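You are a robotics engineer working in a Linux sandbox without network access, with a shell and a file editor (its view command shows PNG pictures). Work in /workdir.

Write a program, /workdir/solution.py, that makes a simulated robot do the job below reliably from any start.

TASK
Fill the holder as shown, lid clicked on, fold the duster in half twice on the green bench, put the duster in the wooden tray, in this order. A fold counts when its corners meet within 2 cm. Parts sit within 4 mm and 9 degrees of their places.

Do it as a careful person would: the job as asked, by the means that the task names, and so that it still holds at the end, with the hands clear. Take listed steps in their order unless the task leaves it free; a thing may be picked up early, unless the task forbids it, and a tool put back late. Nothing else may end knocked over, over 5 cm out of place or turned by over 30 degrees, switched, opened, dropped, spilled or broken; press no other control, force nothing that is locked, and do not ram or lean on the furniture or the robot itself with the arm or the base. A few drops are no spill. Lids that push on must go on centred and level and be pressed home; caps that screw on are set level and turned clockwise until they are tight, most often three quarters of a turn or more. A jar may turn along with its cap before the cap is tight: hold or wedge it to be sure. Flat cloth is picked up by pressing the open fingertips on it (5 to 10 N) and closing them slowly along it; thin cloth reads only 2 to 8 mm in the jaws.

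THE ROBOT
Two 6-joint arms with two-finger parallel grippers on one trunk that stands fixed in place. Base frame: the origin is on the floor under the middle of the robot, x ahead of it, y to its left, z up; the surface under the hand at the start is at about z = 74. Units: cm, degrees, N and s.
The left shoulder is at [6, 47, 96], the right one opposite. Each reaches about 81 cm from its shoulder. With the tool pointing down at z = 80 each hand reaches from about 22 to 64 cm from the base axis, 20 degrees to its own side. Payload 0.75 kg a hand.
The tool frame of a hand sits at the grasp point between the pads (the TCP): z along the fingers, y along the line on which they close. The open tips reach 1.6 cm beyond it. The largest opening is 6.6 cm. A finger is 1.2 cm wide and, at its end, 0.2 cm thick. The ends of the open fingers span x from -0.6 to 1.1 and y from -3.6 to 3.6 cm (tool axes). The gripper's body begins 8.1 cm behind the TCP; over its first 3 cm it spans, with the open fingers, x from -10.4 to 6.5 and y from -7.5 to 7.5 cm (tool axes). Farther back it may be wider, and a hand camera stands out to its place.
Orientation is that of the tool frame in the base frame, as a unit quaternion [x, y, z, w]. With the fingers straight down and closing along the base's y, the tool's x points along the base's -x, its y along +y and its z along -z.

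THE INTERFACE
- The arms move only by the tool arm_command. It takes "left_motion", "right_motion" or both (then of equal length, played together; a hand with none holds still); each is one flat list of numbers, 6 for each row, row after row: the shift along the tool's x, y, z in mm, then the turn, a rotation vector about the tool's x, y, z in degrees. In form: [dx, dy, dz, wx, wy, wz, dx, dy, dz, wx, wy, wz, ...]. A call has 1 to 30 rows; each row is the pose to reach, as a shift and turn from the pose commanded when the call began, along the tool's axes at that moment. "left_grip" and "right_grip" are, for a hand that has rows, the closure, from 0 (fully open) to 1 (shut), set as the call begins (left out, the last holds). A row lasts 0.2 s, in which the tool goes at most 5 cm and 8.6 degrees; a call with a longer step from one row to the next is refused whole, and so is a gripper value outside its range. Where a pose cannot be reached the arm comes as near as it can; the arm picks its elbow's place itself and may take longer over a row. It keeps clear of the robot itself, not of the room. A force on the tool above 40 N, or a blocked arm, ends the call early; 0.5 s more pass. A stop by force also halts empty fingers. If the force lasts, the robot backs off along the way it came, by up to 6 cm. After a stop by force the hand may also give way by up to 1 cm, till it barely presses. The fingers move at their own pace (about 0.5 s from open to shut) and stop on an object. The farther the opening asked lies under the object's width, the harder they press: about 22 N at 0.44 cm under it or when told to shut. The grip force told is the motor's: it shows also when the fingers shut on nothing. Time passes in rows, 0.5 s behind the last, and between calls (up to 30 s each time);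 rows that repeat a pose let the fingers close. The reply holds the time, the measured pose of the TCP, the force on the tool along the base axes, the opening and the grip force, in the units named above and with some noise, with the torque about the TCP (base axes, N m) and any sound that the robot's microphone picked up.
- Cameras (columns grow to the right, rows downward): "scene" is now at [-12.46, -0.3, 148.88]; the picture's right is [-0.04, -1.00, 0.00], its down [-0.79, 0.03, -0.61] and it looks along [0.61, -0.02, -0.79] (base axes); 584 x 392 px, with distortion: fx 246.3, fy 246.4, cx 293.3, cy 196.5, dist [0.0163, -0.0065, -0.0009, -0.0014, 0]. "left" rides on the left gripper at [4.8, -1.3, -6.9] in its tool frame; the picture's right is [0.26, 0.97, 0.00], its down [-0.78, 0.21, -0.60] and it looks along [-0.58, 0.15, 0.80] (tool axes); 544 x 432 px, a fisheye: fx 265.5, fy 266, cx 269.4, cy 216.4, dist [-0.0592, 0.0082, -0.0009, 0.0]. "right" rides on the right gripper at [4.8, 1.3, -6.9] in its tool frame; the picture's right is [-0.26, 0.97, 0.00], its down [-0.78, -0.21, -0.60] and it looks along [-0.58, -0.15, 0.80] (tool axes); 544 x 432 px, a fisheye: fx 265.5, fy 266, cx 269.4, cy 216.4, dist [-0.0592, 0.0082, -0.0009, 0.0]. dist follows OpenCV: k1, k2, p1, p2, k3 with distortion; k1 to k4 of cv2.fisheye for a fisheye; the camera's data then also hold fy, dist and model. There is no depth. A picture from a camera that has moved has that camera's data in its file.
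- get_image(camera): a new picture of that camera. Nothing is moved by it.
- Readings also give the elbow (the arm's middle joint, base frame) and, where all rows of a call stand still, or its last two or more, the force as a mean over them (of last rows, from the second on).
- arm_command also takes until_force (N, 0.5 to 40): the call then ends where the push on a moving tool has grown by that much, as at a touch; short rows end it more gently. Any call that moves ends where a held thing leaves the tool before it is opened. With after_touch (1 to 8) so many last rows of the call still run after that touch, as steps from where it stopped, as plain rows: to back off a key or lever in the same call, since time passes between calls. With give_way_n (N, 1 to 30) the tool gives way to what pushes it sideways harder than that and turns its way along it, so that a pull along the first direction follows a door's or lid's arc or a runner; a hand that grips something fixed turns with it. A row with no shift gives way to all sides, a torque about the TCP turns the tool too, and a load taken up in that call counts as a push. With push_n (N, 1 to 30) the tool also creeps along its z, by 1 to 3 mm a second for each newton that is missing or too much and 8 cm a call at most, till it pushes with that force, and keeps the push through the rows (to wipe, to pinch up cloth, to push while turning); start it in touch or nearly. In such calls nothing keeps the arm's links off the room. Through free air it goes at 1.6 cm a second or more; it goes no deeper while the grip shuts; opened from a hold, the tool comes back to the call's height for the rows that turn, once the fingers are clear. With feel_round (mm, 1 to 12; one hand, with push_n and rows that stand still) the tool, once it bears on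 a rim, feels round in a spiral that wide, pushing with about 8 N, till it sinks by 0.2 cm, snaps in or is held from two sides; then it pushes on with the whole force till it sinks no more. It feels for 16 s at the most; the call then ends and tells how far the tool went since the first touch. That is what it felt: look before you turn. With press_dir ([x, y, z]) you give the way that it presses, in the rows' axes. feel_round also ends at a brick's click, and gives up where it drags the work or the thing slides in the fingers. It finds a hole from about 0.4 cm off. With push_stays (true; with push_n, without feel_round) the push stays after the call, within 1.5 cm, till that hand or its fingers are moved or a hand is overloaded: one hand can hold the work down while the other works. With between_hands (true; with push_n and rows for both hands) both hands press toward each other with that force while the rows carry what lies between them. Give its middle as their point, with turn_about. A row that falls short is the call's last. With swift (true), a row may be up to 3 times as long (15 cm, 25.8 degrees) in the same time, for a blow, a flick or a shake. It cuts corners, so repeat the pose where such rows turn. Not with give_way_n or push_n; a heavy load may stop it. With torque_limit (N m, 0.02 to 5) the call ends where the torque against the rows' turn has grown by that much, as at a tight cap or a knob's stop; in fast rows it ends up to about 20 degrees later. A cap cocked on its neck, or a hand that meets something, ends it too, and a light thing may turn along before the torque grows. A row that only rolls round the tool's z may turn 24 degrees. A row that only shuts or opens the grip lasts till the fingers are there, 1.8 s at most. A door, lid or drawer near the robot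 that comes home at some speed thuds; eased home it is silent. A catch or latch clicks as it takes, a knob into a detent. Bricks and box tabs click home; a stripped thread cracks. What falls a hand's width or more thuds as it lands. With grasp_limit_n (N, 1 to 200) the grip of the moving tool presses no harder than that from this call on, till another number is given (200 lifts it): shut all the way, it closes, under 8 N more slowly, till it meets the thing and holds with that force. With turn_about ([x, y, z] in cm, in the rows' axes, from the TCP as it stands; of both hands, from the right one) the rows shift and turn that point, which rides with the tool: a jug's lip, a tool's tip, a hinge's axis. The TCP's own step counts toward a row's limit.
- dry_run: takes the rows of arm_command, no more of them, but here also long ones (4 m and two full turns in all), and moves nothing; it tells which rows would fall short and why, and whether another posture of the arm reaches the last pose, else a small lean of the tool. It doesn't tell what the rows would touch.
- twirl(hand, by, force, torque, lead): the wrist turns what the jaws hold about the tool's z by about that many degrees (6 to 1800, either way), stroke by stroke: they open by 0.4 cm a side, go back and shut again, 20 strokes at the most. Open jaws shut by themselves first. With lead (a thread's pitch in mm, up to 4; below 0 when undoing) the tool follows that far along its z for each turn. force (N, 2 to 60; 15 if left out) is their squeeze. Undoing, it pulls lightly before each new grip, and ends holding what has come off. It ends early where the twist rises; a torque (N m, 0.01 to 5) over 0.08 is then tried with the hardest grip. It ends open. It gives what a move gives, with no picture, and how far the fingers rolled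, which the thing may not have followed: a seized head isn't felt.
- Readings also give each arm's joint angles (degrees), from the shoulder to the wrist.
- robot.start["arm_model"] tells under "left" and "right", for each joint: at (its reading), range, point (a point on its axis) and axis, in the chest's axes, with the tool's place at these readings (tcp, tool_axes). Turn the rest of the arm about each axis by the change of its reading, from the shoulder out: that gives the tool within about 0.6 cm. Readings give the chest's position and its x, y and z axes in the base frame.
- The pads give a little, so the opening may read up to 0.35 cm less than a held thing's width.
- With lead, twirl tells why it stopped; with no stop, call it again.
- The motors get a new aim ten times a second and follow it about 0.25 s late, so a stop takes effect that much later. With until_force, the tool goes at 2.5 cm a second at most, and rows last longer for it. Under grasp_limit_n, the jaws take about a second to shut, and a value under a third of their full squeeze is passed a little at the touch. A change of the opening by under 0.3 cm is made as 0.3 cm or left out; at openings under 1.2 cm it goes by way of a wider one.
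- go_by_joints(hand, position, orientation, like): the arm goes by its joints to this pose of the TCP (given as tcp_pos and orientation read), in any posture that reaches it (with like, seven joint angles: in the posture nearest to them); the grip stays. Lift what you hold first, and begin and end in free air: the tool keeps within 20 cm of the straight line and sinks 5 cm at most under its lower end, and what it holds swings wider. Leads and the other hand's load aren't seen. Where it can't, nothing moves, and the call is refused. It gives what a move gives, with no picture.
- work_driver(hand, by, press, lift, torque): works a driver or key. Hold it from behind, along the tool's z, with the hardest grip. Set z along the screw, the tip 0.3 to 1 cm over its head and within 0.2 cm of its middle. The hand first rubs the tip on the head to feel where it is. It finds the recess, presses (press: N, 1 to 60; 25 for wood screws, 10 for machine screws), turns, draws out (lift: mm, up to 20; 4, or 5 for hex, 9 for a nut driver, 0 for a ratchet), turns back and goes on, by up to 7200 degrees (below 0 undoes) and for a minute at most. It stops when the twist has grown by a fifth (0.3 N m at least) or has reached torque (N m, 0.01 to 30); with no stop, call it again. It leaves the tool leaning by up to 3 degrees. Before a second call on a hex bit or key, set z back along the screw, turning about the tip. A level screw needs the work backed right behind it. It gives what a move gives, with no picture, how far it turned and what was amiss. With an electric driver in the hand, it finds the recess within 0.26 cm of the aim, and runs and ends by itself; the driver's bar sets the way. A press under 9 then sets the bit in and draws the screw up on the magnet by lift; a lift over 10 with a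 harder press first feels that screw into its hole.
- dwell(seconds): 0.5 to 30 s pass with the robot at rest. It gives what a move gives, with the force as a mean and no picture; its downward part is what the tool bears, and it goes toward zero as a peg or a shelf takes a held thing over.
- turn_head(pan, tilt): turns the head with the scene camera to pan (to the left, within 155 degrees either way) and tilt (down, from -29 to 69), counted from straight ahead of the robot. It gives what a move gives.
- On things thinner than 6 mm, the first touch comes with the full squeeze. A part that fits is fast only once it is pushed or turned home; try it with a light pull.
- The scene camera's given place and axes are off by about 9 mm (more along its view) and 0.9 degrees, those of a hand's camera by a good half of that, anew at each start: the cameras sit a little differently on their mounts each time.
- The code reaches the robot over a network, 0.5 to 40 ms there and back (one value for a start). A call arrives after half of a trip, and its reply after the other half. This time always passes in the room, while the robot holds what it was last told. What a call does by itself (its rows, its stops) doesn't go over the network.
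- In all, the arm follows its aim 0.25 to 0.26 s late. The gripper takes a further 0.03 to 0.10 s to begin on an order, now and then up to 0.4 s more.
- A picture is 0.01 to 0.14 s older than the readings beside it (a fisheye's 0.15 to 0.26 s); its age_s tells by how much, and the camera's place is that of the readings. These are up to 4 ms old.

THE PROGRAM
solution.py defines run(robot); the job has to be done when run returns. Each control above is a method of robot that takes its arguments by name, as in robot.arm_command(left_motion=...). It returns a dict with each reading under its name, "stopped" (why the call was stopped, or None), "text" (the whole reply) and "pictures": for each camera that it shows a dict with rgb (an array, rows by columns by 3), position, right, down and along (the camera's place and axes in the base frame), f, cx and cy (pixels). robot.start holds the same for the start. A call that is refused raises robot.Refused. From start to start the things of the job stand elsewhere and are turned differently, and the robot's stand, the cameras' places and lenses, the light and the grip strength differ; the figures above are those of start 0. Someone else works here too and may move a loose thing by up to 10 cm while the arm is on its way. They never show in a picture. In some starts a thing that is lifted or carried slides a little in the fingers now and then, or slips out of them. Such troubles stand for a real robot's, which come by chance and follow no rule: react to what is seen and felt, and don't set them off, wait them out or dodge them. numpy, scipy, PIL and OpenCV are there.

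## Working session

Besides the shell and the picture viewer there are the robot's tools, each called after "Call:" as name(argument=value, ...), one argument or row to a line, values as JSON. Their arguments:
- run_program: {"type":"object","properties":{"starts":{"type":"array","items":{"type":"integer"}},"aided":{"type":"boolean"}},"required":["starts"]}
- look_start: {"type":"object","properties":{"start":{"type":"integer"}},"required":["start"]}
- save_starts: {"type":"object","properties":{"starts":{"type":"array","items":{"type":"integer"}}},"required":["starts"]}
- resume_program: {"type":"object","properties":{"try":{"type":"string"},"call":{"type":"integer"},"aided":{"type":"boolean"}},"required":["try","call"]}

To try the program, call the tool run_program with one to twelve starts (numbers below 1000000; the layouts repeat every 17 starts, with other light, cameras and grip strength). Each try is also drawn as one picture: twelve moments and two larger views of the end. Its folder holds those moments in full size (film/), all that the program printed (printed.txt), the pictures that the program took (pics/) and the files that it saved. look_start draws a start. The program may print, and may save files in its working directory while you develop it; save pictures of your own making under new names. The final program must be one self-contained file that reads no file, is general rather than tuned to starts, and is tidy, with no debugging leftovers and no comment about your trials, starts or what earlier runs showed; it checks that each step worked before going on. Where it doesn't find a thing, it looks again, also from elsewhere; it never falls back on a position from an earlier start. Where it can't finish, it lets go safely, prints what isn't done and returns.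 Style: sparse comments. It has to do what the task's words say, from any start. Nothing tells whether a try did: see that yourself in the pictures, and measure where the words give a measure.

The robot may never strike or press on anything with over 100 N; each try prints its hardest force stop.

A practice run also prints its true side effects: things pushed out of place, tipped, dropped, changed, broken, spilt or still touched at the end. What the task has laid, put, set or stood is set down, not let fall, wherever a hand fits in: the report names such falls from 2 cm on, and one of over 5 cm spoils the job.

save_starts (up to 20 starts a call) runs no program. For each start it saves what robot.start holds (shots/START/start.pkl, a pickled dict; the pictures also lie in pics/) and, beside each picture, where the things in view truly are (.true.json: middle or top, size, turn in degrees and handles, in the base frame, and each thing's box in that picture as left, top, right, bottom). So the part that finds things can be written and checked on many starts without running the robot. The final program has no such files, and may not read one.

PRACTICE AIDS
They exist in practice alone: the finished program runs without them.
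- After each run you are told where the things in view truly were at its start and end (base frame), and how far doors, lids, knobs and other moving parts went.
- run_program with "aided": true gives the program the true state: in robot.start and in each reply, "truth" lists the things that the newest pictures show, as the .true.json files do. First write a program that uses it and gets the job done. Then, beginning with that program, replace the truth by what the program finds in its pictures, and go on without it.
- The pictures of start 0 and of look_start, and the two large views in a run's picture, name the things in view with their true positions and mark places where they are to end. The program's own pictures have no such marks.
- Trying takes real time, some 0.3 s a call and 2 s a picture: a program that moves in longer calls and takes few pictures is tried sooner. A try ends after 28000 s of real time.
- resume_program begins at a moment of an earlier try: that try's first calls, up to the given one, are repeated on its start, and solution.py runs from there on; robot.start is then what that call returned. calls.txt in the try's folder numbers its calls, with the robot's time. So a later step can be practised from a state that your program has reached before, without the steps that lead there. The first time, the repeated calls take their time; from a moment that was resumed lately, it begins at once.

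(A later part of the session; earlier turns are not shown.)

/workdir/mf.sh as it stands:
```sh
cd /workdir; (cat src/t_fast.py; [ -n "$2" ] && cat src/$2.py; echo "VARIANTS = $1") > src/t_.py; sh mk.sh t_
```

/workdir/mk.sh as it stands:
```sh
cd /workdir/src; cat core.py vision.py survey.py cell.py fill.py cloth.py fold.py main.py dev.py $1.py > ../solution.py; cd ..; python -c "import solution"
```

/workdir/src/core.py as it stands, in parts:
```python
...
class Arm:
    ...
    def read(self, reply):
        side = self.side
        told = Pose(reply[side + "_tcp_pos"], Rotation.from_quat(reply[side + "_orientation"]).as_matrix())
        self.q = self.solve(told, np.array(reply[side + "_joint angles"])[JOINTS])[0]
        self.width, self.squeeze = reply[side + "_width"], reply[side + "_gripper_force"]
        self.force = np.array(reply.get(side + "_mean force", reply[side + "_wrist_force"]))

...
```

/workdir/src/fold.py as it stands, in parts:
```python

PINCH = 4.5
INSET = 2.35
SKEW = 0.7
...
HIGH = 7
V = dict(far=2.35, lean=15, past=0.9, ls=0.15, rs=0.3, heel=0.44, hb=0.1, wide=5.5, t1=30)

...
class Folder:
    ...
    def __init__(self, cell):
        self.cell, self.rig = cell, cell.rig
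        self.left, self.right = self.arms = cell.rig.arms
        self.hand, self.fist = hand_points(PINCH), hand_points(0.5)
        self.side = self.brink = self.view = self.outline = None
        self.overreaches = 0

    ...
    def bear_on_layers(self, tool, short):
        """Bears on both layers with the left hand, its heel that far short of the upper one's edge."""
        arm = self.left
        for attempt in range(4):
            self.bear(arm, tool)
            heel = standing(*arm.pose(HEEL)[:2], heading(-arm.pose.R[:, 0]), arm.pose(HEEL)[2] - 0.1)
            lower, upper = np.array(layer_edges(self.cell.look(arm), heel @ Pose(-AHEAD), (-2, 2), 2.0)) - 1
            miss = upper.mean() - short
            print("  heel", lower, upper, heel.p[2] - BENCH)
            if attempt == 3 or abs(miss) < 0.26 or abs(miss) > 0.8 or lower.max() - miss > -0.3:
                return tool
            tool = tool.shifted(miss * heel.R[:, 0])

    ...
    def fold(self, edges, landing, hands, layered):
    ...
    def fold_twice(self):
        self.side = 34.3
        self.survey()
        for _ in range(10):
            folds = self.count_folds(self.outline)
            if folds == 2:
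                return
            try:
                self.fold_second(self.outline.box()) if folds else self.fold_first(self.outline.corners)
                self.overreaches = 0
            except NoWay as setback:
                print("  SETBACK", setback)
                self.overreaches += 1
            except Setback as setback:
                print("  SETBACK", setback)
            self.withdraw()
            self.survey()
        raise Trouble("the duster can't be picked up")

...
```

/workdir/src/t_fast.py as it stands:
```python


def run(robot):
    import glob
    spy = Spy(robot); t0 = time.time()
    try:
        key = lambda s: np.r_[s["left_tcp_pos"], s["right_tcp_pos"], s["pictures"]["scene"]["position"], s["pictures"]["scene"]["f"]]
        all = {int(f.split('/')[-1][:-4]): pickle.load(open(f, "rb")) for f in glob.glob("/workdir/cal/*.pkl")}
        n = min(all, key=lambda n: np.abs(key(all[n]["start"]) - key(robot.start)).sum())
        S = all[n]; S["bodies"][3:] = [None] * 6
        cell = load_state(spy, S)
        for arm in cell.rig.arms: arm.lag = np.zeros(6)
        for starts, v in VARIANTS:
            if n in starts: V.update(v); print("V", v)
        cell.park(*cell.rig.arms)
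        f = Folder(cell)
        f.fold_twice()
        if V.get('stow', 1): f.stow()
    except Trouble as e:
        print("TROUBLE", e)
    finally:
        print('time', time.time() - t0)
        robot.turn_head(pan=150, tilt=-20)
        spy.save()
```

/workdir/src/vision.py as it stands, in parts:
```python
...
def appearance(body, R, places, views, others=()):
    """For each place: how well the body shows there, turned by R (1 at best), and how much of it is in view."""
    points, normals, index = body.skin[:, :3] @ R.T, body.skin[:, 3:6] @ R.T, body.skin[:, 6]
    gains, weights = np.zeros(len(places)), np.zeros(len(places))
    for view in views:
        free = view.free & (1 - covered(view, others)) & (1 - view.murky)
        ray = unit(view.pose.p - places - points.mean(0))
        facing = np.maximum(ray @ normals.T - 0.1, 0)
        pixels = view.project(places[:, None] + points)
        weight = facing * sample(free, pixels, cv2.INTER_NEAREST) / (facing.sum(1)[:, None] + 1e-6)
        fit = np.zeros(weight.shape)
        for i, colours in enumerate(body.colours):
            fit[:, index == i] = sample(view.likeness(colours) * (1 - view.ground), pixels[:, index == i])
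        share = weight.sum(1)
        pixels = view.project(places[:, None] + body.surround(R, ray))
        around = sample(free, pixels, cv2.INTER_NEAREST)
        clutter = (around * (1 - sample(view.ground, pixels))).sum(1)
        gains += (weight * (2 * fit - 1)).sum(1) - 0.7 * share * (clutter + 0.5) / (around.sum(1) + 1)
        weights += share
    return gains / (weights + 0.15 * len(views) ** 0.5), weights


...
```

```bash
cd /workdir; cat src/survey.py src/cell.py; cat ld.py t90.py
```

```text
# ---------------------------------------------------------------- calibration

def find_eye(view):
    """Sets where the hand camera really sits, from the outline of the open fingers."""
    arm, fingers = view.arm, Fingers(view.width)
    tool = view.pose @ arm.mount.inverse()
    fits = [Fit(fingers, [view], tool.shifted(tool.R @ (x, y, z)), [0.6] * 3 + [0.3] * 3, (25, 15, 8, 4, 2, 2), pivot=arm.mount.p)
            for x in (-0.6, 0.6) for y in (-0.3, 0.3) for z in (-0.9, 0, 0.9)]
    best = max(fits, key=lambda fit: fit.support)
    best = Fit(fingers, [view], tool, [0.5] * 3 + [0.3] * 3, (2, 2), pivot=arm.mount.p, start=best.pose)
    if best.support > 0.6:
        arm.eye = best.pose.inverse() @ view.pose
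    view.refresh()
    return best.support > 0.6


class Sighting:
    """A landmark's pose as one view shows it, with the weight that this deserves."""

    def __init__(self, view, body, fit):
        self.view, self.body = view, body
        self.axes = view.pose.R
        self.camera = fit.pose.inverse() @ view.pose
        self.seen = fit.pose
        play = np.square([0.12] * 3 + [0.15] * 3 if view.arm else [0.03] * 6)
        self.whiten = np.linalg.cholesky(np.linalg.inv(np.linalg.inv(fit.information + 1e-3 * np.eye(6)) + np.diag(play))).T

    def misfit(self, camera, landmark):
        shown, told = self.seen @ self.camera, self.seen @ landmark.inverse() @ camera
        return self.whiten @ np.r_[told.p - shown.p, turn_of(told.R @ shown.R.T)]


class Survey:
    """Finds the joint offsets and camera errors that make all sightings of the landmarks agree."""

    def __init__(self, arms):
        self.arms = arms
        self.sightings = []
        self.eyes = {arm: arm.eye for arm in arms}
        self.x = np.zeros(12 * len(arms) + 6)
        self.spread = np.r_[np.tile([3, 1.5, 1.5, 4, 2, 4] + [0.1] * 3 + [0.2] * 3, len(arms)), [1.0] * 3 + [0.8] * 3]

    def head_pose(self, view, x=None):
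        x = self.x if x is None else x
        return view.told @ Pose().nudged(x[-6:])

    def sight(self, view, body, others=(), rough=False):
        """Adds a sighting of a landmark; with rough, the view may be off by several degrees."""
        guesses = [body.pose]
        if rough:
            found = search_near(body, [view], body.pose, 6, 1.0, range(-12, 13, 4), others)[1]
            guesses = [search_near(body, [view], found, 1, 0.33, (-2, 0, 2), others)[1]]
        spread = [1.5] * 3 + [4.0] * 3 if view.arm else [1.0] * 6
        fits = [Fit(body, [view], guess, spread, reaches, others, guess.inverse()(view.pose.p))
                for guess in guesses for reaches in ((12, 8, 6, 4, 2.5, 2), (5, 4, 3, 2.5, 2))]
        fit = max(fits, key=lambda fit: fit.support)
        if fit.support < 0.55 or fit.expected < 60:
            return None
        self.sightings.append(Sighting(view, body, fit))
        return fit

    def solve(self):
        bodies = list({sighting.body.name: sighting.body for sighting in self.sightings}.values())
        count = len(self.x)

        def unpack(x):
            hands = {arm: (x[12 * i:12 * i + 6], self.eyes[arm].nudged(x[12 * i + 6:12 * i + 12]))
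                     for i, arm in enumerate(self.arms)}
            return hands, {body: standing(*row) for body, row in zip(bodies, x[count:].reshape(-1, 3))}

        def misfits(x):
            hands, places = unpack(x)
            rows = [x[:count] / self.spread]
            for sighting in self.sightings:
                view = sighting.view
                if view.arm:
                    offsets, eye = hands[view.arm]
                    camera = view.arm.forward(view.q + offsets) @ eye
                else:
                    camera = self.head_pose(view, x[:count])
                rows.append(sighting.misfit(camera, places[sighting.body]))
            return np.concatenate(rows)

        x = np.r_[self.x, np.ravel([[*body.pose.p[:2], heading(body.pose.R[:, 0])] for body in bodies])]
        for scale in (30, 8, 3, 3):
            now = misfits(x)
            J = np.array([(misfits(x + 1e-3 * e) - now) / 1e-3 for e in np.eye(len(x))]).T
            step = np.zeros(len(x))
            for _ in range(6):
                self.sizes = np.linalg.norm((now + J @ step)[count:].reshape(-1, 6), axis=1)
                weights = np.r_[np.ones(count), np.repeat(1 / (1 + (self.sizes / scale) ** 2), 6)]
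                step = -np.linalg.solve(J.T @ (J * weights[:, None]), J.T @ (weights * now))
            x = x + step
        self.x = x[:count]
        hands, places = unpack(x)
        for arm in self.arms:
            arm.offsets, arm.eye = hands[arm]
        for body in bodies:
            body.pose = places[body]


# ---------------------------------------------------------------- the bench and what stands on it

HEADROOM = 89.5


def lattice(xs, ys, zs, spacing=1.1):
    axes = [np.linspace(low, high, 1 + int(np.ceil((high - low) / spacing))) for low, high in (xs, ys)]
    return np.array(np.meshgrid(*axes, zs)).reshape(3, -1).T


def hand_points(width):
    """Points over the gripper, its camera and the wrist, in the tool frame."""
    levels = [row[2] for row in FINGER][::-1]
    xs, ys = (np.array([row[i] for row in FINGER])[::-1] for i in (0, 1))
    finger = np.array([[x, y + width / 2, z] for z in np.arange(TIP, -6.6, -0.68)
                       for x in np.linspace(*(np.interp(z, levels, column) for column in xs.T), 4)
                       for y in (np.interp(z, levels, column) for column in ys.T)])
    rail, lens = lattice((-1.8, 1.9), (-7.7, 7.7), [-7.1, -9.9]), lattice((4, 6.5), (-3, 3), [-6.6])
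    bracket, box = lattice((-3.6, -2.5), (-2.6, 2.6), [-8.1]), lattice((-10.8, -5), (-2.7, 2.7), [-9.3])
    return np.vstack([finger, finger * (1, -1, 1), rail, lens, bracket, box, lattice((-11.5, 4), (-3, 3), [-12, -18], 3)])


def off_trunk(points):
    return np.maximum(points[:, 0] - 18, points[:, 2] - 83.5).min()


def lying(part, spot, yaw, tilt=90):
    """The part over spot, tipped with its top toward yaw."""
    R = turn([0, 0, yaw]) @ turn([0, tilt, 0])
    middle = part.radius * abs(R[2, 0]) + part.height / 2 * abs(R[2, 2])
    return Pose(spot + middle * UP - part.height / 2 * R[:, 2], R)


def is_lying(pose):
    return pose.R[2, 2] < 0.7


class Cell:
    """What the robot knows of the bench, and the moves that keep clear of it."""

    def __init__(self, robot):
        self.robot = robot
        self.rig = Rig(robot)
        self.holder, self.tray, self.leaflet = Holder(), Tray(), Leaflet()
        self.parts = make_parts()
        self.seated = []
        self.survey = None

    def bodies(self, *without):
        return [body for body in (self.holder, self.tray, self.leaflet, *self.parts)
                if body.pose is not None and body not in without]

    def clutter(self):
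        return self.bodies(self.holder, self.tray, self.leaflet)

    def look(self, arm=None):
        camera = arm.side if arm else "scene"
        view = View(self.robot.get_image(camera=camera)["pictures"][camera], arm)
        if self.survey and not arm:
            view.pose = self.survey.head_pose(view)
        return view

    def clearance(self, poses, points, *without):
        spots = np.concatenate([pose(points) for pose in poses])
        gaps = [body.depth_outside(body.pose.inverse()(spots)).min() for body in self.bodies(*without)]
        return min([off_trunk(spots)] + gaps)

    def leg(self, arm, q, goal, points, load, floor):
        """A joint path from q up, across and down, at the lowest height over floor that clears everything."""
        start = arm.forward(q + arm.offsets)
        for height in np.arange(max(floor, min(start.p[2], goal.p[2])), 108, 1.0):
            up, over = (pose.at_height(max(height, pose.p[2])) for pose in (start, goal))
            first, last = arm.posture(up, q) if height > start.p[2] else q, arm.posture(over)
            if first is None or last is None:
                continue
            poses = [arm.forward(first + (last - first) * s + arm.offsets) for s in np.linspace(0, 1, 33)]
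            far, spin = 32 * np.max([a.gap(b) for a, b in zip(poses, poses[1:])], 0)
            n = int(np.ceil(max(far / 3.5, spin / 6.5, np.abs(last - first).max() / 6, 1)))
            low = min(pose(points)[:, 2].min() for pose in poses)
            if low > max(BENCH + 1.2, floor - 3.5) and self.clearance(poses, points, load) > 1.3:
                rise = arm.joint_path(line(start, up), q) if height > start.p[2] + 0.3 else []
                fall = arm.joint_path(line(over, goal), last) if height > goal.p[2] + 0.3 else []
                return rise + [first + (last - first) * i / n for i in range(n + 1)] + fall

    def route(self, arm, goal, load, floor):
        """The direct way to goal, else one by a place nearer to the shoulder, where the arm can rise higher."""
        points = hand_points(arm.width)
        if load:
            points = np.r_[points, load.held(load.solid())]
        path = self.leg(arm, arm.q, goal, points, load, floor)
        for end, yaw in [(end, yaw) for yaw in (0, 35, -35, 70, -70) for end in (goal, arm.pose)]:
            if path:
                return path
            via = end.shifted(11 * turn([0, 0, yaw]) @ unit((arm.shoulder - end.p) * (1, 1, 0)))
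            if arm.posture(via) is not None and self.clearance(line(via.at_height(100), via, 1.5), points, load) > 1.3:
                first = self.leg(arm, arm.q, via, points, load, floor)
                second = first and self.leg(arm, first[-1], goal, points, load, floor)
                path = second and first + second
        raise NoWay(f"the {arm.side} hand has no clear way to {goal.p.round(1)}")

    def travel(self, arm, goal, load=None, floor=HEADROOM, **options):
        return self.rig.play({arm: self.route(arm, goal, load, floor)}, **options)

    def carry(self, arm, goal, load):
        """Takes the load to goal slowly and low, round the other things rather than over them."""
        points, last = np.r_[hand_points(arm.width), load.held(load.solid())], arm.posture(goal)
        shares, ways = np.linspace(0, 1, 21), []
        for bulge in (0, 5, -5, 10, -10, 15, -15) if last is not None else ():
            aside = bulge * unit(np.cross(UP, goal.p - arm.pose.p))
            poses = [arm.forward(arm.q + (last - arm.q) * s + arm.offsets).shifted(np.sin(np.pi * s) * aside) for s in shares]
            heights = np.array([self.lowest(pose, points, load) for pose in poses])
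            heights = maximum_filter1d(np.maximum(heights, np.r_[arm.pose.p[2], 0 * shares[2:], goal.p[2]]), 3)
            places = np.array([pose.p for pose in poses])
            astray = np.maximum(0, 28 - places[:, 0]) + np.maximum(0, places[:, 1] - self.holder.pose.p[1] - 24)
            ways.append(((heights + 3 * astray).mean() + 0.08 * abs(bulge), [pose.at_height(z) for pose, z in zip(poses, heights)]))
        for cost, way in sorted(ways, key=lambda pair: pair[0])[:3]:
            with suppress(NoWay):
                print("  carry", [round(c, 1) for c, _ in ways], (np.array([pose.p[2] for pose in way[::2]]) - arm.pose.p[2] + 1.5).round())
                return self.rig.follow(arm, way + [goal], step=1.6)
        return self.rig.play({arm: self.route(arm, goal, load, 0)})

    def lowest(self, pose, points, load):
        """The least height at which the tool and its load are clear of everything."""
        z = pose.p[2] + BENCH + 1.5 - pose(points)[:, 2].min()
        while z < 105 and self.clearance([pose.at_height(z)], points, load) < 1.5:
            z += 1.0
        return z

    def vantage(self, arm, spot, yaw=0.0, lean=0.0):
        """Moves to the nearest free pose to the one given, and takes a picture there."""
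        back = unit((arm.shoulder - spot) * (1, 1, 0))
        for retreat in (0, 2, -2, 4, -4, 6, -6, 9, -9, 12, 16, 20):
            pose = Pose(spot + retreat * back, downward(yaw, lean))
            if arm.spans([pose], 1.5) and arm.posture(pose) is not None and self.clearance([pose], hand_points(OPEN)) > 2.5:
                with suppress(NoWay):
                    self.travel(arm, pose)
                    break
        return self.look(arm)

    def park(self, *arms):
        for arm in arms:
            self.travel(arm, Pose([30, 1.1 * arm.shoulder[1], 102], downward()))

    # ------------------------------------------------------------ first looks

    def find_fixture(self, body, view, xs, ys, yaws):
        others = self.bodies(body)
        score, pose = search(body, [view], xs, ys, [turn([0, 0, yaw]) for yaw in yaws], others=others)
        pose = search_near(body, [view], pose, 1.5, 0.5, range(-6, 7, 2), others)[1]
        fits = [Fit(body, [view], pose, [2, 2, 1.5, 1, 1, 5], reaches) for reaches in ((8, 6, 4, 3, 2, 1.5), (4, 3, 2, 1.5))]
        fit = max(fits, key=lambda fit: fit.support)
        print(body.name, round(score, 2), round(fit.support, 2), fit.pose.p)
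        if score > 0.1 and fit.support > 0.5:
            body.pose = standing(*view.on_plane(fit.pose.p, BENCH)[:2], heading(fit.pose.R[:, 0]))

    def review_tray(self, view):
        """Looks for the tray anew if the view doesn't show it where it stood."""
        tray, offsets = self.tray, np.arange(-12, 13, 1.5)
        support = Fit(tray, [view], tray.pose, [0.4] * 6, (3, 2, 1.5)).support
        print("  tray", support)
        if support < 0.45:
            self.find_fixture(tray, view, tray.pose.p[0] + offsets, tray.pose.p[1] + offsets, range(-45, 45, 9))

    def take_stock(self):
        rig = self.rig
        unsure = [arm for arm in rig.arms if not find_eye(View(self.robot.start["pictures"][arm.side], arm))]
        self.park(*rig.arms)
        for arm in unsure:
            find_eye(self.look(arm))
        self.survey = Survey(rig.arms)
        for pan, tilt in ((0, 48), (15, 42), (-15, 55)):
            rig.call("turn_head", pan=pan, tilt=tilt)
            view = self.look()
            if self.holder.pose is None:
                self.find_fixture(self.holder, view, np.arange(30, 76), np.arange(-5, 66), range(-40, 41, 10))
            if self.tray.pose is None:
                self.find_fixture(self.tray, view, np.arange(28, 76, 1.5), np.arange(-72, 10, 1.5), range(-45, 45, 9))
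            if self.leaflet.pose is None:
                self.find_fixture(self.leaflet, view, np.arange(45, 105, 1.5), np.arange(-10, 70, 2), range(-36, 37, 6))
            for landmark in self.bodies(self.leaflet):
                self.survey.sight(view, landmark)
            if self.holder.pose and self.tray.pose:
                return view
        raise Trouble("the holder or the tray is not to be seen")

    def calibrate(self, arm, own, other):
        """Learns the arm's errors from looks at its own landmark and at the other arm's."""
        views, seen = [], 0
        for landmark, stations in (own, other):
            for x, y, z, yaw, lean in stations:
                views.append(self.vantage(arm, landmark.pose.p + (x, y, z), yaw, lean))
                if self.survey.sight(views[-1], landmark, rough=seen < 3):
                    seen += 1
                    self.survey.solve()
            if seen < 3:
                raise Trouble(f"the {arm.side} hand's camera can't make out the {landmark.name}")
        print(arm.side, seen, arm.offsets, self.survey.sizes.round(1))
        for view in views:
            view.refresh()
        return views

    # ------------------------------------------------------------ loose parts

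    def refine(self, part, views, guess, rough=False, tilt=0.4):
        """How well the views bear out the part near guess, and its pose there (None if they don't)."""
        others = self.bodies(part, self.leaflet)
        fallen = is_lying(guess)
        spread = [0.5, 0.5, 0.17 + tilt / 14, tilt, tilt, 4 if fallen or part.symmetry else 0.01]
        yaws = (-8, -4, 0, 4, 8) if fallen and rough else (0,)
        score, pose = search_near(part, views, guess, 0.6, 0.15, yaws, [o for o in others if o in self.parts])
        yaws = range(-45, 45, 15) if part.symmetry and rough and not fallen else (0,)
        starts = [guess] + [spun(part, pose, yaw) for yaw in yaws]
        reaches = (8, 6, 5, 3, 2, 2) if tilt > 10 else (5, 3, 2, 2)
        fit = best_fit(Fit(part, views, start, spread, reaches, others, part.height / 2 * UP) for start in starts)
        print("  refine", part.name, score, fit.support, fit.expected, fit.pose.p, fit.pose.R[:, 2] if fallen or tilt > 1 else heading(fit.pose.R[:, 0]))
        borne_out = score > 0 and fit.support > 0.4 and score + fit.support > 0.8 or score > -0.2 and fit.support > 0.6 and not rough
        return (score + fit.support, fit.pose) if borne_out else (0, None)

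    def sightings(self, part, views):
        """Merits and poses of what could be the part: standing, tipped on something, or fallen over."""
        holder = self.holder
        x, y, _ = holder.pose.p
        spots = lattice((max(20, x - 40), x + 20), (y - 38, y + 34), [BENCH], 0.7)
        spots[holder.depth_outside(holder.pose.inverse()(spots + UP)) < 0, 2] += holder.height
        others = self.bodies(holder, self.leaflet)
        for other in others:
            spots = spots[other.depth_outside(other.pose.inverse()(spots + 0.6 * UP)) > 0.6 * part.radius]
        scores = appearance(part, np.eye(3), spots, views)[0]
        likeliest = Pose(spots[scores.argmax()])
        for _ in range(3):
            spot = spots[scores.argmax()]
            scores[np.linalg.norm(spots - spot, axis=1) < 4] = -1
            yield self.refine(part, views, Pose(spot), True)
        yield self.refine(part, views, likeliest.shifted(0.5 * UP), True, 15)
        bare = np.mean([sample(view.ground * view.free, view.project(spots + part.radius * UP)) for view in views], 0)
        guesses = []
        for yaw, tilt in [(yaw, 90) for yaw in range(0, 360, 12)] + [(0, 180)] * (part.name == "tin"):
            pose = lying(part, 0, yaw, tilt)
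            feet = spots[bare < 0.5] + pose.p
            scores = appearance(part, pose.R, feet, views, others)[0]
            guesses.append((-scores.max(), Pose(feet[scores.argmax()], pose.R)))
        for _, guess in sorted(guesses, key=lambda pair: pair[0])[:3] if part.height > part.radius else ():
            yield self.refine(part, views, guess, True, 6)

    def locate(self, part, views):
        """Looks for the part on the bench and on the holder, and tells whether it is sure of it."""
        best, found, part.pose = 0, None, None
        for merit, pose in self.sightings(part, views):
            if merit > best:
                best, found = merit, pose
            if best > 1.25:
                break
        if found and part.symmetry and is_lying(found) and part.last_seen is not None:
            # A stick's ends look alike; its foot is the one nearer to where it stood.
            found = min(found, spun(part, found, 180), key=lambda pose: np.linalg.norm(pose.p - part.last_seen))
        if found:
            part.pose, part.last_seen = found, found.p
        return best > 1.1

    def missing(self, parts, view):
        """Those of the parts that ought to show in the view, but don't."""
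        gone = []
        for part in parts:
            others = [other for other in self.bodies(part) if other in self.parts]
            share = appearance(part, part.pose.R, part.pose.p[None], [view], others)[1][0]
            score = search_near(part, [view], part.pose, 0.6, 0.3, others=others)[0]
            print("    review", part.name, share, score) if share > 0.3 and score < 0.3 else None
            if share > 0.4 and score < 0.0:
                gone.append(part)
        return gone
import sys,glob,re,numpy as np
for a in sys.argv[1:]:
  rows=[]
  for d in sorted(glob.glob('/workdir/runs/%s_*'%a),key=lambda d:int(d.split('start')[1])):
    T=open(d+'/debug.txt').read().split('\n'); num=lambda l:[float(x) for x in re.findall(r'-?\d+\.?\d*',l)]
    v=re.sub(r"[{}' ]",'',T[0][2:]) if T[0].startswith('V') else ''
    heel=' '.join('%.2f'%np.mean(num(l)[2:4]) for l in T if ' heel' in l)
    res=[re.sub(r'.* c3 \S+ \S+ ','',l).replace('ALL ','=') for l in T if 'outline' in l and 'ALL' in l]
    v+=' '+''.join(re.sub(r'.*\] \[|[ \]]','',l) for l in T[3:] if l.startswith('plan') and not re.search(r'\(-[89]\d',l))[-14:]
    bad=[l.strip()[:70] for l in T if 'SETBACK' in l or 'TROUBLE' in l]
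    print(d.split('start')[1].ljust(3),v,'h',heel,'|',' | '.join(res),*bad[:3])
import sys,glob,re,numpy as np
num=lambda l:[float(x) for x in re.findall(r'-?\d+\.?\d*',l)]
rows=[]
for a in sys.argv[1:]:
  for d in sorted(glob.glob('/workdir/runs/%s_*'%a),key=lambda d:int(d.split('start')[1])):
    try: T=open(d+'/debug.txt').read().split('\n')
    except: continue
    f1=[l for l in T if 'outline' in l and 'c1-2' in l and abs(num(l.split('c0')[1])[0])<8]
    band=[l for l in T if ' band' in l]; hang=[l for l in T if 'hanging' in l and 'ALL' in l]; res=[l for l in T if 'outline' in l and 'ALL' in l]
    pin=[l for l in T if 'pinched' in l and 'c1-2' in l and abs(num(l.split('c0')[1])[0])<8]
    heel=[l for l in T if ' heel' in l]
    if not(f1 and band and hang and res): continue
    f=num(f1[0].split('c0')[1].replace('c1-2','').replace('c2','')); p=num(pin[-1].split('c0')[1].replace('c1-2','').replace('c2',''))
    h=hang[-1].split(' x ')[1]; r=res[0].split(' x ')[1]
    print(d[-11:].replace('_start','_').lstrip('s/').ljust(7),'f1 %4.1f %4.1f | %4.1f %4.1f'%(f[0],f[2],f[1],f[3]),'band %.1f'%np.mean(num(band[-1])[2:]),'heel %.2f/%d'%(np.mean(num(heel[-1])[2:4]),len(heel)),'pin %4.1f %4.1f %4.1f %4.1f L %.1f w %.2f %.2f'%(p[0],p[2],p[1],p[3],-p[5],p[6],p[7]),'| H',h.split('ALL')[0],'|',r)
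```

```bash
cd /workdir; cat src/fill.py
```

```text
# ---------------------------------------------------------------- filling the holder

FLOOR = 1.0
LID_SEAT = 3.2
CONTACT = np.array([0.3, 0.0, TIP - 0.4])
# The opening that a grip on each part reads, and how high above its foot it can be gripped, best first.
GRIPS = {"tin": (5.1, [3.1, 1.4]), "lid": (5.6, [0.8, 0.4]), "bottle": (3.5, [4.8, 3.0, 1.2]), "brush": (2.15, [7.3, 3.6]),
         "pale stick": (1.5, [5.4, 3.1, 0.8]), "dark stick": (1.5, [5.4, 3.1, 0.8])}
LEANS = [0] + [sign * angle for angle in (12, 22, 30, 38, 45, 52, 60) for sign in (1, -1)]
ROLLS = [sign * angle for angle in (90, 70, 110, 55, 125, 45, 135) for sign in (1, -1)]
OVERVIEW = [(-8, 0, 26, 0, -20), (-10, 12, 22, -20, -10), (-20, 0, 20, 0, 0), (-10, -12, 22, 20, -10)]
FURTHER_OUT = [(-20, -18, 18, 0, -10), (-14, -24, 22, 60, -10), (-8, 18, 18, 30, -10), (-2, 18, 22, 30, 15)]


def opening(part, releasing=False):
    return min(OPEN, GRIPS[part.name][0] + (0.7 if releasing and part.symmetry else 1.8))


def grasp(part, pose, grip):
    """The tool's pose for a grip, given in the part's frame, on the part at pose."""
    return (pose @ grip).shifted(max(0.0, 1.05 - part.radius) * is_lying(pose) * UP)


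def backed_off(part, tool, share=1.0):
    """The tool drawn back from its grip till it is clear of the part."""
    return tool.shifted(-share * (part.height - GRIPS[part.name][1][0] + 2.5) * tool.R[:, 2])


def holding(part, pose, rise):
    """The tool pose that holds the part at rise above pose."""
    return pose.shifted(rise * UP) @ part.held.inverse()


class Filler:
    def __init__(self, cell):
        self.cell, self.rig, self.arm = cell, cell.rig, cell.rig.left
        self.tin, self.lid = cell.parts[:2]
        self.loose = list(cell.parts)
        self.views, self.placed, self.carrying, self.taken = [], None, False, self.tin

    def seat(self, part, holder, entering=False):
        """The part's place; a stick enters tipped a little, which keeps the fingers off the brush."""
        if part is self.lid:
            return holder @ self.cell.holder.pose.inverse() @ self.tin.pose.shifted(LID_SEAT * UP)
        x, y, _ = Holder.sockets[part.name]
        return holder @ Pose([x, y, FLOOR], turn([3.0 if entering and part.symmetry else 0, 0, 0]))

    # ------------------------------------------------------------ planning

    @cache
    def best_grip(self, part, pose, width, level, lean, liked):
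        """The room left and the tool in the part's frame, for the best grip at pose with this level and lean."""
        points, choices = hand_points(width), [(-9, -9, None)]
        beneath = self.tin if part is self.lid and self.tin not in self.loose and pose.p[2] > BENCH + 3 else None
        for axes in (downward(yaw, lean) for yaw in range(0, 360, 90 if part.symmetry else 10)):
            grip = Pose(level * UP - axes @ CONTACT, axes)
            tool = grasp(part, pose, grip)
            clear = backed_off(part, tool)
            if abs(tool.R[2, 1]) > (0.25 if part.symmetry else 0.09) or tool.R[2, 2] > -0.3:
                continue
            if all(self.arm.posture(step, easy=True) is not None for step in (tool, tool.shifted(4 * UP), clear.at_height(HEADROOM))):
                way = [tool, tool.shifted(3.5 * UP)] + line(tool, clear, 1.3) + line(clear, clear.at_height(HEADROOM), 2.0)
                room = min(self.cell.clearance(way, points, part, beneath), 4 * (tool(points)[:, 2].min() - BENCH) + 0.3)
                choices.append((min(room, 1.2) - abs(wrap(heading(tool.R[:, 1]) - 90 - liked)) / 300, room, grip))
        return max(choices, key=lambda choice: choice[0])[1:]

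    def plan(self, part, start, goal):
        """The grip and the part's spin at the goal, leaning no more than need be."""
        levels = GRIPS[part.name][1]
        best, choice = 0.1, None
        for lean, level in itertools.product(ROLLS, levels) if is_lying(goal) else itertools.product(LEANS, levels[:1]):
            room, taking = self.best_grip(part, start, opening(part), level, lean, 40)
            if room > best:
                spare, leaving = self.best_grip(part, goal, opening(part, True), level, lean, heading(self.cell.holder.pose.R[:, 1]))
                if min(room, spare + 0.4) > best:
                    best, choice = min(room, spare + 0.4), (taking, Pose(R=leaving.R @ taking.R.T))
                    print("  plan", level, lean, spare, room, heading(-(start.R @ taking.R)[:, 0]), heading(-leaving.R[:, 0]))
            if best > 0.55:
                break
        return choice

    def free_spots(self, part):
        """Places on the bare bench, well inside the arm's reach, the roomiest first."""
        spots = lattice((26, 60), self.cell.holder.pose.p[1] + np.array([-20, 23]), [BENCH], 2.0)
        spots = spots[np.abs(np.linalg.norm((spots - self.arm.shoulder)[:, :2], axis=1) - 43) < 9]
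        around = spots[:, None] + 5 * ring(12)[0]
        green = np.max([sample(view.likeness("green"), view.project(around)) for view in self.views], 0).mean(1)
        room = np.min([body.depth_outside(body.pose.inverse()(spots + UP)) for body in self.cell.bodies(part)], 0)
        merit = np.minimum(room, 14) - 30 * (1 - green)
        for _ in range(3):
            if merit.max() > 3:
                spot = spots[merit.argmax()]
                merit[np.linalg.norm(spots - spot, axis=1) < 8] = 0
                yield spot

    def staging(self, part, seat=None):
        """A pose on the bench that the part can be brought to, and on to its seat from, and the plan to bring it there."""
        spots = list(self.free_spots(part))
        goals = [Pose(spot) for spot in spots]
        if is_lying(part.pose):
            # A lid on its back is stood on its edge, past the tipping point.
            tilt = 70 if part is self.lid else 90
            goals += [lying(part, spot, heading(self.arm.shoulder - spot) + yaw, tilt) for yaw in (0, 45, -45, 90, -90) for spot in spots]
        for goal in goals:
            plan = self.plan(part, part.pose, goal)
            onward = [Pose(spot) for spot in spots] if is_lying(goal) else [seat]
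            if plan and (not seat or part is self.lid and is_lying(goal) or any(self.plan(part, goal, pose) for pose in onward)):
                return goal, plan

    # ------------------------------------------------------------ seeing

    def find_parts(self, views):
        """Finds the loose parts in the views, and in more from further out if one is in doubt."""
        for stations in ([], FURTHER_OUT):
            self.views, self.placed, sure = views + self.overview(stations), None, True
            for view in self.views:
                view.discount(self.cell.holder)
            for part in self.loose:
                part.pose = None
            for part in self.loose:
                if part is self.loose[0] and self.sits(part, self.views):
                    self.placed = part
                if part.pose is None:
                    sure &= self.cell.locate(part, self.views)
                if part is self.lid and part.pose and shows_rim(part, self.views):
                    self.placed, part.pose = None, part.pose @ lying(part, 0, 0, 180)
            if sure:
                return

    def overview(self, stations=OVERVIEW):
        if self.arm.width < OPEN - 0.3:
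            self.rig.grip(self.arm, OPEN)
        return [self.cell.vantage(self.arm, self.cell.holder.pose.p + row[:3], *row[3:]) for row in stations]

    def holder_in(self, view):
        """Where the holder is as this view has it."""
        cell, known = self.cell, self.cell.holder.pose
        fit = Fit(cell.holder, [view], known, [0.3] * 6, (6, 4, 2.5, 2), cell.bodies(cell.holder, cell.leaflet),
                  known.inverse()(view.pose.p))
        return fit.pose if fit.support > 0.5 else known

    def measure(self, part):
        """Takes a picture, and from it how the part lies in the fingers if that has changed."""
        view = self.cell.look(self.arm)
        known, grip = view.tool @ part.held, part.held.inverse()(CONTACT)
        support = Fit(part, [view], known, [1e-3] * 6, (2,)).support
        if support < 0.75 * part.support:
            spread = [0.3] * 3 + [5] * 3
            fit = best_fit(Fit(part, [view], known, spread, reaches, pivot=grip) for reaches in ((8, 5, 3, 2, 2), (4, 3, 2, 2)))
            print("    refit", support, fit.support, fit.expected)
            if fit.support > max(support + 0.15, 0.5) or part.support > 1:
                part.held, part.support = view.tool.inverse() @ fit.pose, fit.support
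        part.pose = view.tool @ part.held
        print("  measure %.2f" % support, "held", part.held.p, (part.pose.R[:2, 2] * 57.3), DEV(self, part))
        return view

    def sits(self, part, views):
        """Whether the views show the part in its place; where they show it at its socket, that is taken as its pose."""
        cell = self.cell
        seat = self.seat(part, self.holder_in(views[0]) if len(views) == 1 else cell.holder.pose)
        spread = [0.3, 0.3, 0.5, 3, 3, 4 if part.symmetry else 0.01]
        others = cell.bodies(part, cell.leaflet)
        fit = best_fit(Fit(part, views, seat, spread, reaches, others) for reaches in ((8, 5, 3, 2, 2), (3, 2, 2)))
        score = appearance(part, fit.pose.R, fit.pose.p[None], views, [other for other in others if other in cell.parts[2:]])[0][0]
        miss = fit.pose.p - seat.p
        print("  seated", part.name, fit.support, score, miss, fit.pose.R[:2, 2] * 57.3, DEV(self, part))
        if fit.support < 0.55 or score < -0.3:
            return False
        home = np.abs(miss).max() < 0.6 and fit.pose.R[2, 2] > 0.99
        part.pose = self.seat(part, cell.holder.pose).shifted(np.clip(miss, -0.12, 0.12) * (1, 1, 0)) if home else fit.pose
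        return home

    # ------------------------------------------------------------ handling

    def check_hold(self, part, reply=None):
        part.last_seen = (self.arm.pose @ part.held).p
        if abs(self.arm.width - GRIPS[part.name][0]) > 0.35 or reply and reply["stopped"]:
            raise Setback(f"the {part.name} is not held as it should be")

    def let_go(self, part):
        arm, self.carrying = self.arm, False
        self.rig.grip(arm, max(opening(part, True), min(arm.width + 0.7, OPEN)))
        for goal in (backed_off(part, arm.pose), arm.pose.shifted(6 * UP + 2 * unit(arm.shoulder - arm.pose.p))):
            if arm.posture(goal, arm.q) is not None:
                return self.rig.go(arm, goal, step=1.5)

    def pick(self, part, grip, wary):
        cell, arm, rig = self.cell, self.arm, self.rig
        self.taken = part
        rig.grip(arm, opening(part))
        cell.travel(arm, backed_off(part, grasp(part, part.pose, grip)).at_height(HEADROOM))
        for share in (0.85, 0.0, 0.0):
            view = cell.look(arm)
            view.discount(cell.holder)
            others = [other for other in self.loose if other is not part and other.pose]
            part.pose = cell.refine(part, [view], part.pose)[1]
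            if part.pose is None or wary and cell.missing(others, view):
                raise Setback("the parts no longer stand where they stood")
            goal = backed_off(part, grasp(part, part.pose, grip), share)
            if rig.go(arm, goal, within=0.15, step=1.5, until_force=12)["stopped"]:
                raise Setback(f"the hand met something on its way to the {part.name}")
        rig.grip(arm, 0, grasp_limit_n=20)
        part.held, part.support = arm.pose.inverse() @ part.pose, np.inf
        print("  width", arm.width, "held", part.held.p)
        self.check_hold(part)
        self.carrying, rig.heard = True, ""
        self.check_hold(part, rig.go(arm, arm.pose.shifted(1.5 * UP), step=1.0))
        self.measure(part)

    def lower(self, part, pose):
        """Lowers the part toward pose till it touches, and tells how far above it that is."""
        # The lid is only laid on here; it is pressed home with the fingertips.
        rise = 0.2 if part is self.lid and pose.p[2] > BENCH + 3 else -0.4
        self.rig.go(self.arm, holding(part, pose, rise), step=0.15, until_force=6)
        self.check_hold(part)
        return (self.arm.pose @ part.held).p[2] - pose.p[2]

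    def set_down(self, part, pose):
        self.check_hold(part, self.cell.carry(self.arm, holding(part, pose, 2.0), part))
        self.measure(part)
        self.check_hold(part, self.rig.go(self.arm, holding(part, pose, 1.0), within=0.2))
        self.lower(part, pose)
        self.let_go(part)

    def free_hand(self, part):
        """Sets down what the hand still holds, on the bare bench if there is a way to it, and draws back."""
        arm = self.arm
        if self.carrying and arm.width > 0.5:
            held = arm.pose @ part.held
            for spot in self.free_spots(part):
                with suppress(Setback):
                    return self.set_down(part, held.shifted(spot - held.p + (held.p[2] - held(part.solid())[:, 2].min()) * UP))
            with suppress(NoWay):
                self.rig.go(arm, arm.pose.at_height(BENCH + TIP), step=0.5, until_force=6)
        self.let_go(part)

    def insert(self, part, spin):
        cell, arm, rig = self.cell, self.arm, self.rig
        depth = self.tin.height - LID_SEAT if part is self.lid else Holder.height - FLOOR

        def see_seat():
            return self.seat(part, self.holder_in(self.measure(part)), True) @ spin

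        self.check_hold(part, cell.carry(arm, holding(part, self.seat(part, cell.holder.pose, True) @ spin, depth + 2.0), part))
        for attempt in range(4):
            seat = see_seat()
            for tries in range(8):
                self.check_hold(part, rig.go(arm, holding(part, seat, depth + 0.45)))
                seat = see_seat()
                miss = part.pose.p - seat.p
                print("    off", miss)
                if np.hypot(*miss[:2]) < 0.1 + 0.015 * tries and miss[2] < depth + 0.75:
                    break
            if self.lower(part, seat) > 0.45:
                rig.push(arm, 6, 5, feel_round=4)
                print("  felt", (arm.pose @ part.held).p - seat.p, arm.force)
            if see_seat().p[2] + 0.45 > part.pose.p[2]:
                return self.let_go(part)
            rig.go(arm, arm.pose.shifted(1.2 * UP))
        raise Setback(f"the {part.name} does not go in")

    def press_lid(self):
        """Presses on the lid's middle with the shut fingers till it clicks."""
        arm, rig = self.arm, self.rig
        grip = (self.plan(self.lid, self.lid.pose, self.lid.pose) or [None])[0] if arm.pose.p[2] > HEADROOM else None
        R = self.lid.pose.R @ grip.R if grip else arm.pose.R
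        touch = Pose(self.lid.pose.p + self.lid.height * UP - R @ (CONTACT[0], 0, TIP), R)
        if grip:
            self.cell.travel(arm, touch.shifted(3.0 * UP))
        rig.grip(arm, 0)
        rig.go(arm, touch.shifted(1.2 * UP), within=0.2)
        rig.go(arm, touch.shifted(-0.6 * UP), step=0.15, until_force=6)
        for force in (14, 22, 30):
            clicked = "snap" in rig.heard
            rig.push(arm, force, 10)
            print("  pushed", force, arm.force, arm.pose.p - touch.p, DEV(self, self.lid))
            if clicked:
                break
        rig.go(arm, touch.shifted(3.0 * UP), step=1.0)
        if "snap" not in rig.heard:
            raise Setback("the lid has not clicked on")

    def rearrange(self, part, seat, wary):
        """Sets the part down where it can be taken better, or else clears away one that stands in the hand's way."""
        middle = part.pose(part.height / 2 * UP)
        near = [other for other in self.loose if other.pose and np.linalg.norm(other.pose.p - middle) < 15]
        for other in sorted(near, key=lambda other: (other is not part, np.linalg.norm(other.pose.p - middle))):
            staged = self.staging(other, seat if other is part else None)
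            if staged:
                goal, (grip, spin) = staged
                print("  staging", other.name, goal.p, goal.R[:, 2])
                self.pick(other, grip, wary)
                return self.set_down(other, goal @ spin)

    def bring(self, part, wary):
        if part.pose is None:
            raise Setback(f"the {part.name} is not to be seen")
        seat = self.seat(part, self.cell.holder.pose, True)
        plan = None if is_lying(part.pose) else self.plan(part, part.pose, seat)
        if not plan:
            self.rearrange(part, seat, wary)
            raise Setback(f"the {part.name} is not placed so that the hand can take it")
        self.pick(part, plan[0], wary)
        self.insert(part, plan[1])
        if not self.sits(part, [self.cell.look(self.arm)]):
            raise Setback(f"the {part.name} is not in its place")

    def install(self, part):
        for setbacks in range(10):
            print(part.name, "#", self.cell.robot.n)
            try:
                # A lid that lies on the tin but won't click is laid on anew at every other try.
                if self.placed is not part or part is self.lid and setbacks and not setbacks % 2:
                    self.bring(part, not setbacks)
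                return self.press_lid() if part is self.lid else None
            except Setback as setback:
                print("  SETBACK", setback, "#", self.cell.robot.n, self.arm.width)
                self.free_hand(self.taken)
                if setbacks == 9:
                    raise
                part.pose = None
                self.find_parts(self.overview())

    def strays(self, views):
        """The parts that have left their sockets again."""
        for part in self.cell.parts[1:]:
            seat = part.pose
            if not self.sits(part, views):
                if self.cell.locate(part, views) and (is_lying(part.pose) or part.pose.p[2] < BENCH + 0.5):
                    yield part
                else:
                    part.pose = seat

    def fill(self, views):
        for _ in range(2):
            self.find_parts(views)
            while self.loose:
                self.install(self.loose[0])
                self.loose.pop(0)
            views = self.overview()
            self.loose = list(self.strays(views))
            if not self.loose:
                return
        raise Trouble(f"the {self.loose[0].name} does not stay in its place")
```

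```bash
cd /workdir; python t90.py 123 139; python ld.py 139; ls cal
```

```text
123_0   f1 -0.2  0.0 |  0.6  0.7 band 1.7 heel 0.30/4 pin  0.1  0.1  0.4  0.8 L 30.3 w 0.57 0.21 | H 0.2 -2.9 -2.3 y 0 -1.5 -0.7 z 0.1 0.9 0.1  | 0.2 0.5 0 y 0.4 -0.2 0.5 ALL 0.9
123_3   f1 -0.3 -0.4 |  0.8  0.7 band 0.0 heel 0.40/2 pin -0.1 -0.8  1.4  1.7 L 27.7 w 0.22 0.20 | H 0.3 -3.4 -3.5 y -0.9 -2.3 -2.6 z -1.4 -0.3 -1.3  | -1.3 -1.2 -2.4 y -0.2 -0.5 -1.5 ALL 2.8
123_4   f1 -0.4  0.0 |  0.7  0.6 band 1.6 heel 0.40/2 pin  0.2  0.2  0.6  0.5 L 30.3 w 0.32 0.27 | H 0.5 -1.7 -1.3 y 0.1 -2.0 -1.3  | 0.5 0.2 -0.1 y 0.5 -0.1 0.4 ALL 0.7
123_8   f1 -0.2 -0.1 |  0.7  0.6 band 1.6 heel 0.50/1 pin  0.2  0.1  0.8  0.5 L 30.0 w 0.26 0.17 | H 0.1 -2.8 -2.4 y -0.1 -2.2 -1.4  | 0 -0.1 -0.3 y 0.5 -1.5 -0.8 ALL 2.0
123_9   f1 -0.2 -0.4 |  1.1  1.0 band 1.5 heel 0.45/1 pin  0.1  0.0  0.7  1.1 L 30.1 w 0.64 0.22 | H 0 -3.0 -2.3 y 0.6 -2.3 -1.1  | 0.6 -0.3 -0.2 y 1.1 -0.7 0.3 ALL 2.0
123_12  f1 -0.5 -0.4 |  0.8  0.8 band 1.4 heel 0.35/1 pin -0.4 -0.3  0.8  0.6 L 30.1 w 0.43 0.16 | H 0.2 -2.0 -1.9 y 0.9 0.1 -0.1 z 0 0.6 -0.1  | 0.8 0.3 0.1 y 1.4 1.0 0.7 ALL 1.6
123_34  f1 -0.3  0.1 |  0.6  0.5 band 1.6 heel 0.30/1 pin  0.0  0.1  0.7  0.4 L 30.0 w 0.26 0.18 | H 0.8 -2.7 -2.1 y -0.1 -1.8 -0.8  | 0.3 -0.1 -0.2 y 0.1 0.1 0.6 ALL 0.7
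123_38  f1 -0.1  0.0 |  0.8  0.6 band 1.7 heel 0.40/1 pin  0.3  0.1  0.9  0.5 L 29.9 w 0.28 0.19 | H 0.6 -2.2 -1.6 y 0.2 -1.5 -1.1  | 0.2 0 -0.2 y 0.8 0 0.3 ALL 0.9
123_42  f1 -0.3 -0.2 |  0.9  0.7 band 1.5 heel 0.50/1 pin -0.4 -0.2  0.8  0.5 L 30.2 w 0.30 0.18 | H 0.1 -1.5 -1.5 y 0.3 -0.5 -0.6 z 0 0.6 0  | 0.1 0.2 -0.2 y 0.8 0.4 0.1 ALL 0.8
139_0   f1 -0.2  0.0 |  0.8  0.7 band 1.7 heel 0.45/1 pin  0.0  0.1  0.6  0.5 L 30.1 w 0.65 0.52 | H 0.7 -2.2 -2.0 y 0.4 -0.2 -0.1 z 0.3 1.0 0.1  | 0.3 0.7 0 y 0.2 1.9 1.8 ALL 2.0
139_2   f1 -0.2 -0.1 |  1.0  0.7 band 1.5 heel 0.55/1 pin  0.1 -0.4  1.0  0.9 L 29.8 w 0.22 0.18 | H 0.5 -2.0 -1.8 y -0.1 -1.1 -0.7 z 0.1 0.6 0  | 0.4 0.3 -0.1 y 0.3 0.1 -0.1 ALL 0.6
139_3   f1 -0.4 -0.4 |  0.8  0.8 band 1.3 heel 0.55/1 pin  0.0  0.0  0.9  0.2 L 30.1 w 0.40 0.16 | H 0 -1.4 -1.3 y 0.3 -2.0 -1.4  | 0.5 -0.3 -0.4 y 1.1 -0.7 -0.8 ALL 2.1
139_4   f1 -0.4  0.0 |  0.7  0.7 band 1.6 heel 0.60/1 pin -0.3  0.4  0.7  0.3 L 30.1 w 0.35 0.22 | H 0.2 -1.3 -1.0 y 1.0 -0.3 -0.8 z 0.1 0.5 -0.2  | 0.3 0.3 -0.2 y 1.3 -0.3 -0.7 ALL 2.1
139_8   f1 -0.2 -0.1 |  0.8  0.6 band 1.6 heel 0.30/1 pin -0.3  0.0  0.8  0.3 L 30.1 w 0.36 0.30 | H -0.2 -1.9 -1.8 y 0.7 -0.4 0 z 0.3 0.6 0  | 0.5 0.3 -0.2 y 1.7 0.8 0.8 ALL 1.8
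139_9   f1  0.0 -0.1 |  1.0  0.9 band 1.7 heel 0.55/1 pin  0.3 -0.4  0.8  1.6 L 29.8 w 0.26 0.31 | H 0.1 -1.7 -1.7 y 0 0.7 0.3 z 0 1.4 -0.2  | 0.1 1.4 -0.1 y -0.6 1.6 1.5 ALL 2.6
139_12  f1 -0.4 -0.3 |  0.8  0.7 band 1.4 heel 0.30/1 pin -0.4 -0.2  0.6  0.7 L 30.2 w 0.24 0.30 | H 0.4 -3.2 -2.4 y 0.7 -1.2 -1.1 z 0.4 0.8 -0.1  | 0.7 -0.1 -0.7 y 1.1 0.1 0 ALL 1.8
139_13  f1 -0.1  0.0 |  0.9  0.9 band 1.7 heel 0.45/1 pin  0.2 -0.2  1.5  1.3 L 27.6 w 0.23 0.23 | H 0.3 -2.3 -2.4 y -1.0 -2.6 -1.6 z -1.5 -1.2 -1.8  | -1.4 -1.6 -2.1 y -0.8 -1.0 0 ALL 2.1
139_34  f1 -0.4  0.0 |  0.7  0.7 band 1.6 heel 0.60/1 pin  0.3 -0.4  0.5  1.7 L 30.1 w 0.20 0.20 | H 1.4 -2.2 -1.9 y -0.7 0.3 -0.7 z -0.4 2.0 0.1  | -0.4 2.1 0 y -0.5 2.0 0.9 ALL 3.5
139_36  f1 -0.1 -0.1 |  0.8  0.6 band 1.7 heel 0.45/1 pin  0.1  0.5  1.0  0.3 L 29.8 w 0.27 0.18 | H 0.1 -2.9 -1.6 y 0.4 0 -0.1 z 0.1 1.1 -0.1  | 0.4 0.6 0 y 1.0 0.9 0.6 ALL 1.1
139_38  f1 -0.4 -0.3 |  0.8  0.7 band 1.5 heel 0.50/1 pin  0.1 -0.1  1.1  0.6 L 30.0 w 0.30 0.19 | H 0.5 -2.1 -2.2 y 0.1 -1.5 -0.7 z 0 0.5 0.1  | 0.1 0.1 -0.2 y 0.7 -0.3 0.2 ALL 1.0
139_42  f1 -0.2  0.0 |  0.7  0.7 band 1.6 heel 0.55/1 pin  0.3  0.2  0.8  0.7 L 30.2 w 0.35 0.21 | H 0.6 -2.9 -3.0 y 0.2 -1.6 -0.7  | 0.4 0 -0.2 y 1.1 0.1 0.6 ALL 1.2
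0    (0,20),(0,0) h 0.45 | x 0.3 0.7 0 y 0.2 1.9 1.8 =2.0 | x 0 0.8 0.3 y 0.3 0.2 0.3 =0.9
2    (3,20),(3,0) h 0.55 | x 0.4 0.3 -0.1 y 0.3 0.1 -0.1 =0.6 | x 0.2 0.2 0 y 0.5 -0.1 -0.2 =0.7
3    (1,15),(1,0) h 0.55 | x 0.5 -0.3 -0.4 y 1.1 -0.7 -0.8 =2.1 | x 0.4 0.1 0 y 1.0 -1.1 -1.1 =2.2
4    (0,20),(0,0) h 0.60 | x 0.3 0.3 -0.2 y 1.3 -0.3 -0.7 =2.1 | x 0.1 1.5 -0.2 y 1.2 -1.2 -1.5 =2.8
8    (1,15),(1,0) h 0.30 | x 0.5 0.3 -0.2 y 1.7 0.8 0.8 =1.8 | x 0.3 0.1 0 y 1.8 0.4 0.4 =1.8
9    (0,15),(0,-6) h 0.55 | x 0.1 1.4 -0.1 y -0.6 1.6 1.5 =2.6 | x 0.2 1.6 -0.1 y -0.4 1.0 0.8 =2.0
12   (1,15),(1,0) h 0.30 | x 0.7 -0.1 -0.7 y 1.1 0.1 0 =1.8 | x 0.4 0.2 0 y 0.9 -0.1 -0.2 =1.2
13   (1,20),(1,0) h 0.45 | x -1.4 -1.6 -2.1 y -0.8 -1.0 0 =2.1 | x -1.4 -0.5 -2.5 y -0.7 -1.3 -0.6 =2.6
34   (0,20),(0,0) h 0.60 | x -0.4 2.1 0 y -0.5 2.0 0.9 =3.5 | x -0.3 2.7 0.1 y -0.2 1.2 0.5 =3.3
36   (1,20),(1,0) h 0.45 | x 0.4 0.6 0 y 1.0 0.9 0.6 =1.1 | x 0 0.3 0.2 y 1.1 0.3 0.2 =1.1
38   (1,20),(1,0) h 0.50 | x 0.1 0.1 -0.2 y 0.7 -0.3 0.2 =1.0 | x 0 0.3 0.1 y 0.9 -0.3 0 =1.3
42   (1,15),(1,0) h 0.55 | x 0.4 0 -0.2 y 1.1 0.1 0.6 =1.2 | x 0.3 0 -0.1 y 1.0 -0.4 -0.2 =1.4
0.pkl
12.pkl
13.pkl
14.pkl
2.pkl
3.pkl
34.pkl
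35.pkl
36.pkl
37.pkl
38.pkl
4.pkl
41.pkl
42.pkl
44.pkl
47.pkl
7.pkl
8.pkl
9.pkl
```

```bash
cd /workdir; cp src/fold.py src/fold_140.py
python - <<'E'
s=open('src/fold.py').read()
s=s.replace("heel=0.44, hb=0.1,","heel=0.38, hb=0.05, tol=0.13,")
s=s.replace("if attempt == 3 or abs(miss) < 0.26 or","if attempt == 3 or abs(miss) < V['tol'] + 0.03 * attempt or")
s=s.replace("        self.side = 34.3\n","").replace("self.side = self.brink","self.brink").replace("self.side","SIDE").replace("PINCH = 4.5\n","SIDE = 34.3\nPINCH = 4.5\n",1)
open('src/fold.py','w').write(s)
s=open('src/vision.py').read()
s=s.replace('''in view."""
    points, normals, index = body.skin''','''in view."""
    if len(places) * len(body.skin) > 3e5:
        return np.hstack([appearance(body, R, half, views, others) for half in np.array_split(places, 2)])
    points, normals, index = body.skin''')
open('src/vision.py','w').write(s)
E
grep -n "SIDE" src/fold.py | head -30; grep -n "\.side\b" src/fold.py; sh mf.sh "[]"
```

```text
3:SIDE = 34.3
67:        drop = SIDE / 2 - 2
98:        spots, quarter = pinch_spots([near, far], 1.2, INSET), SIDE / 4
108:        half = SIDE / 2
139:        axle = Pose(-0.16 * (SIDE / 2) ** 2 / spot[0] * AHEAD)
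316:        rims = [self.find_rim(*row) for row in zip(views, edges, (inward, -inward), (2.0, 6.5) if layered else (2.5, 2.5), (SIDE + SKEW * layered, SIDE))]
405:        plan = self.plan_tow(packet, SIDE / 4)
429:        shares = np.array(extents(outline.corners)) / SIDE
431:            if np.abs(shares / shape - 1).max() < 0.2 and outline.area > 0.8 * np.prod(shares * SIDE):
228:            raise Setback(f"the {arm.side} hand can't get to the duster")
346:            print("  AGAIN", [arm.side for arm in failed], self.left.width, self.right.width)
```

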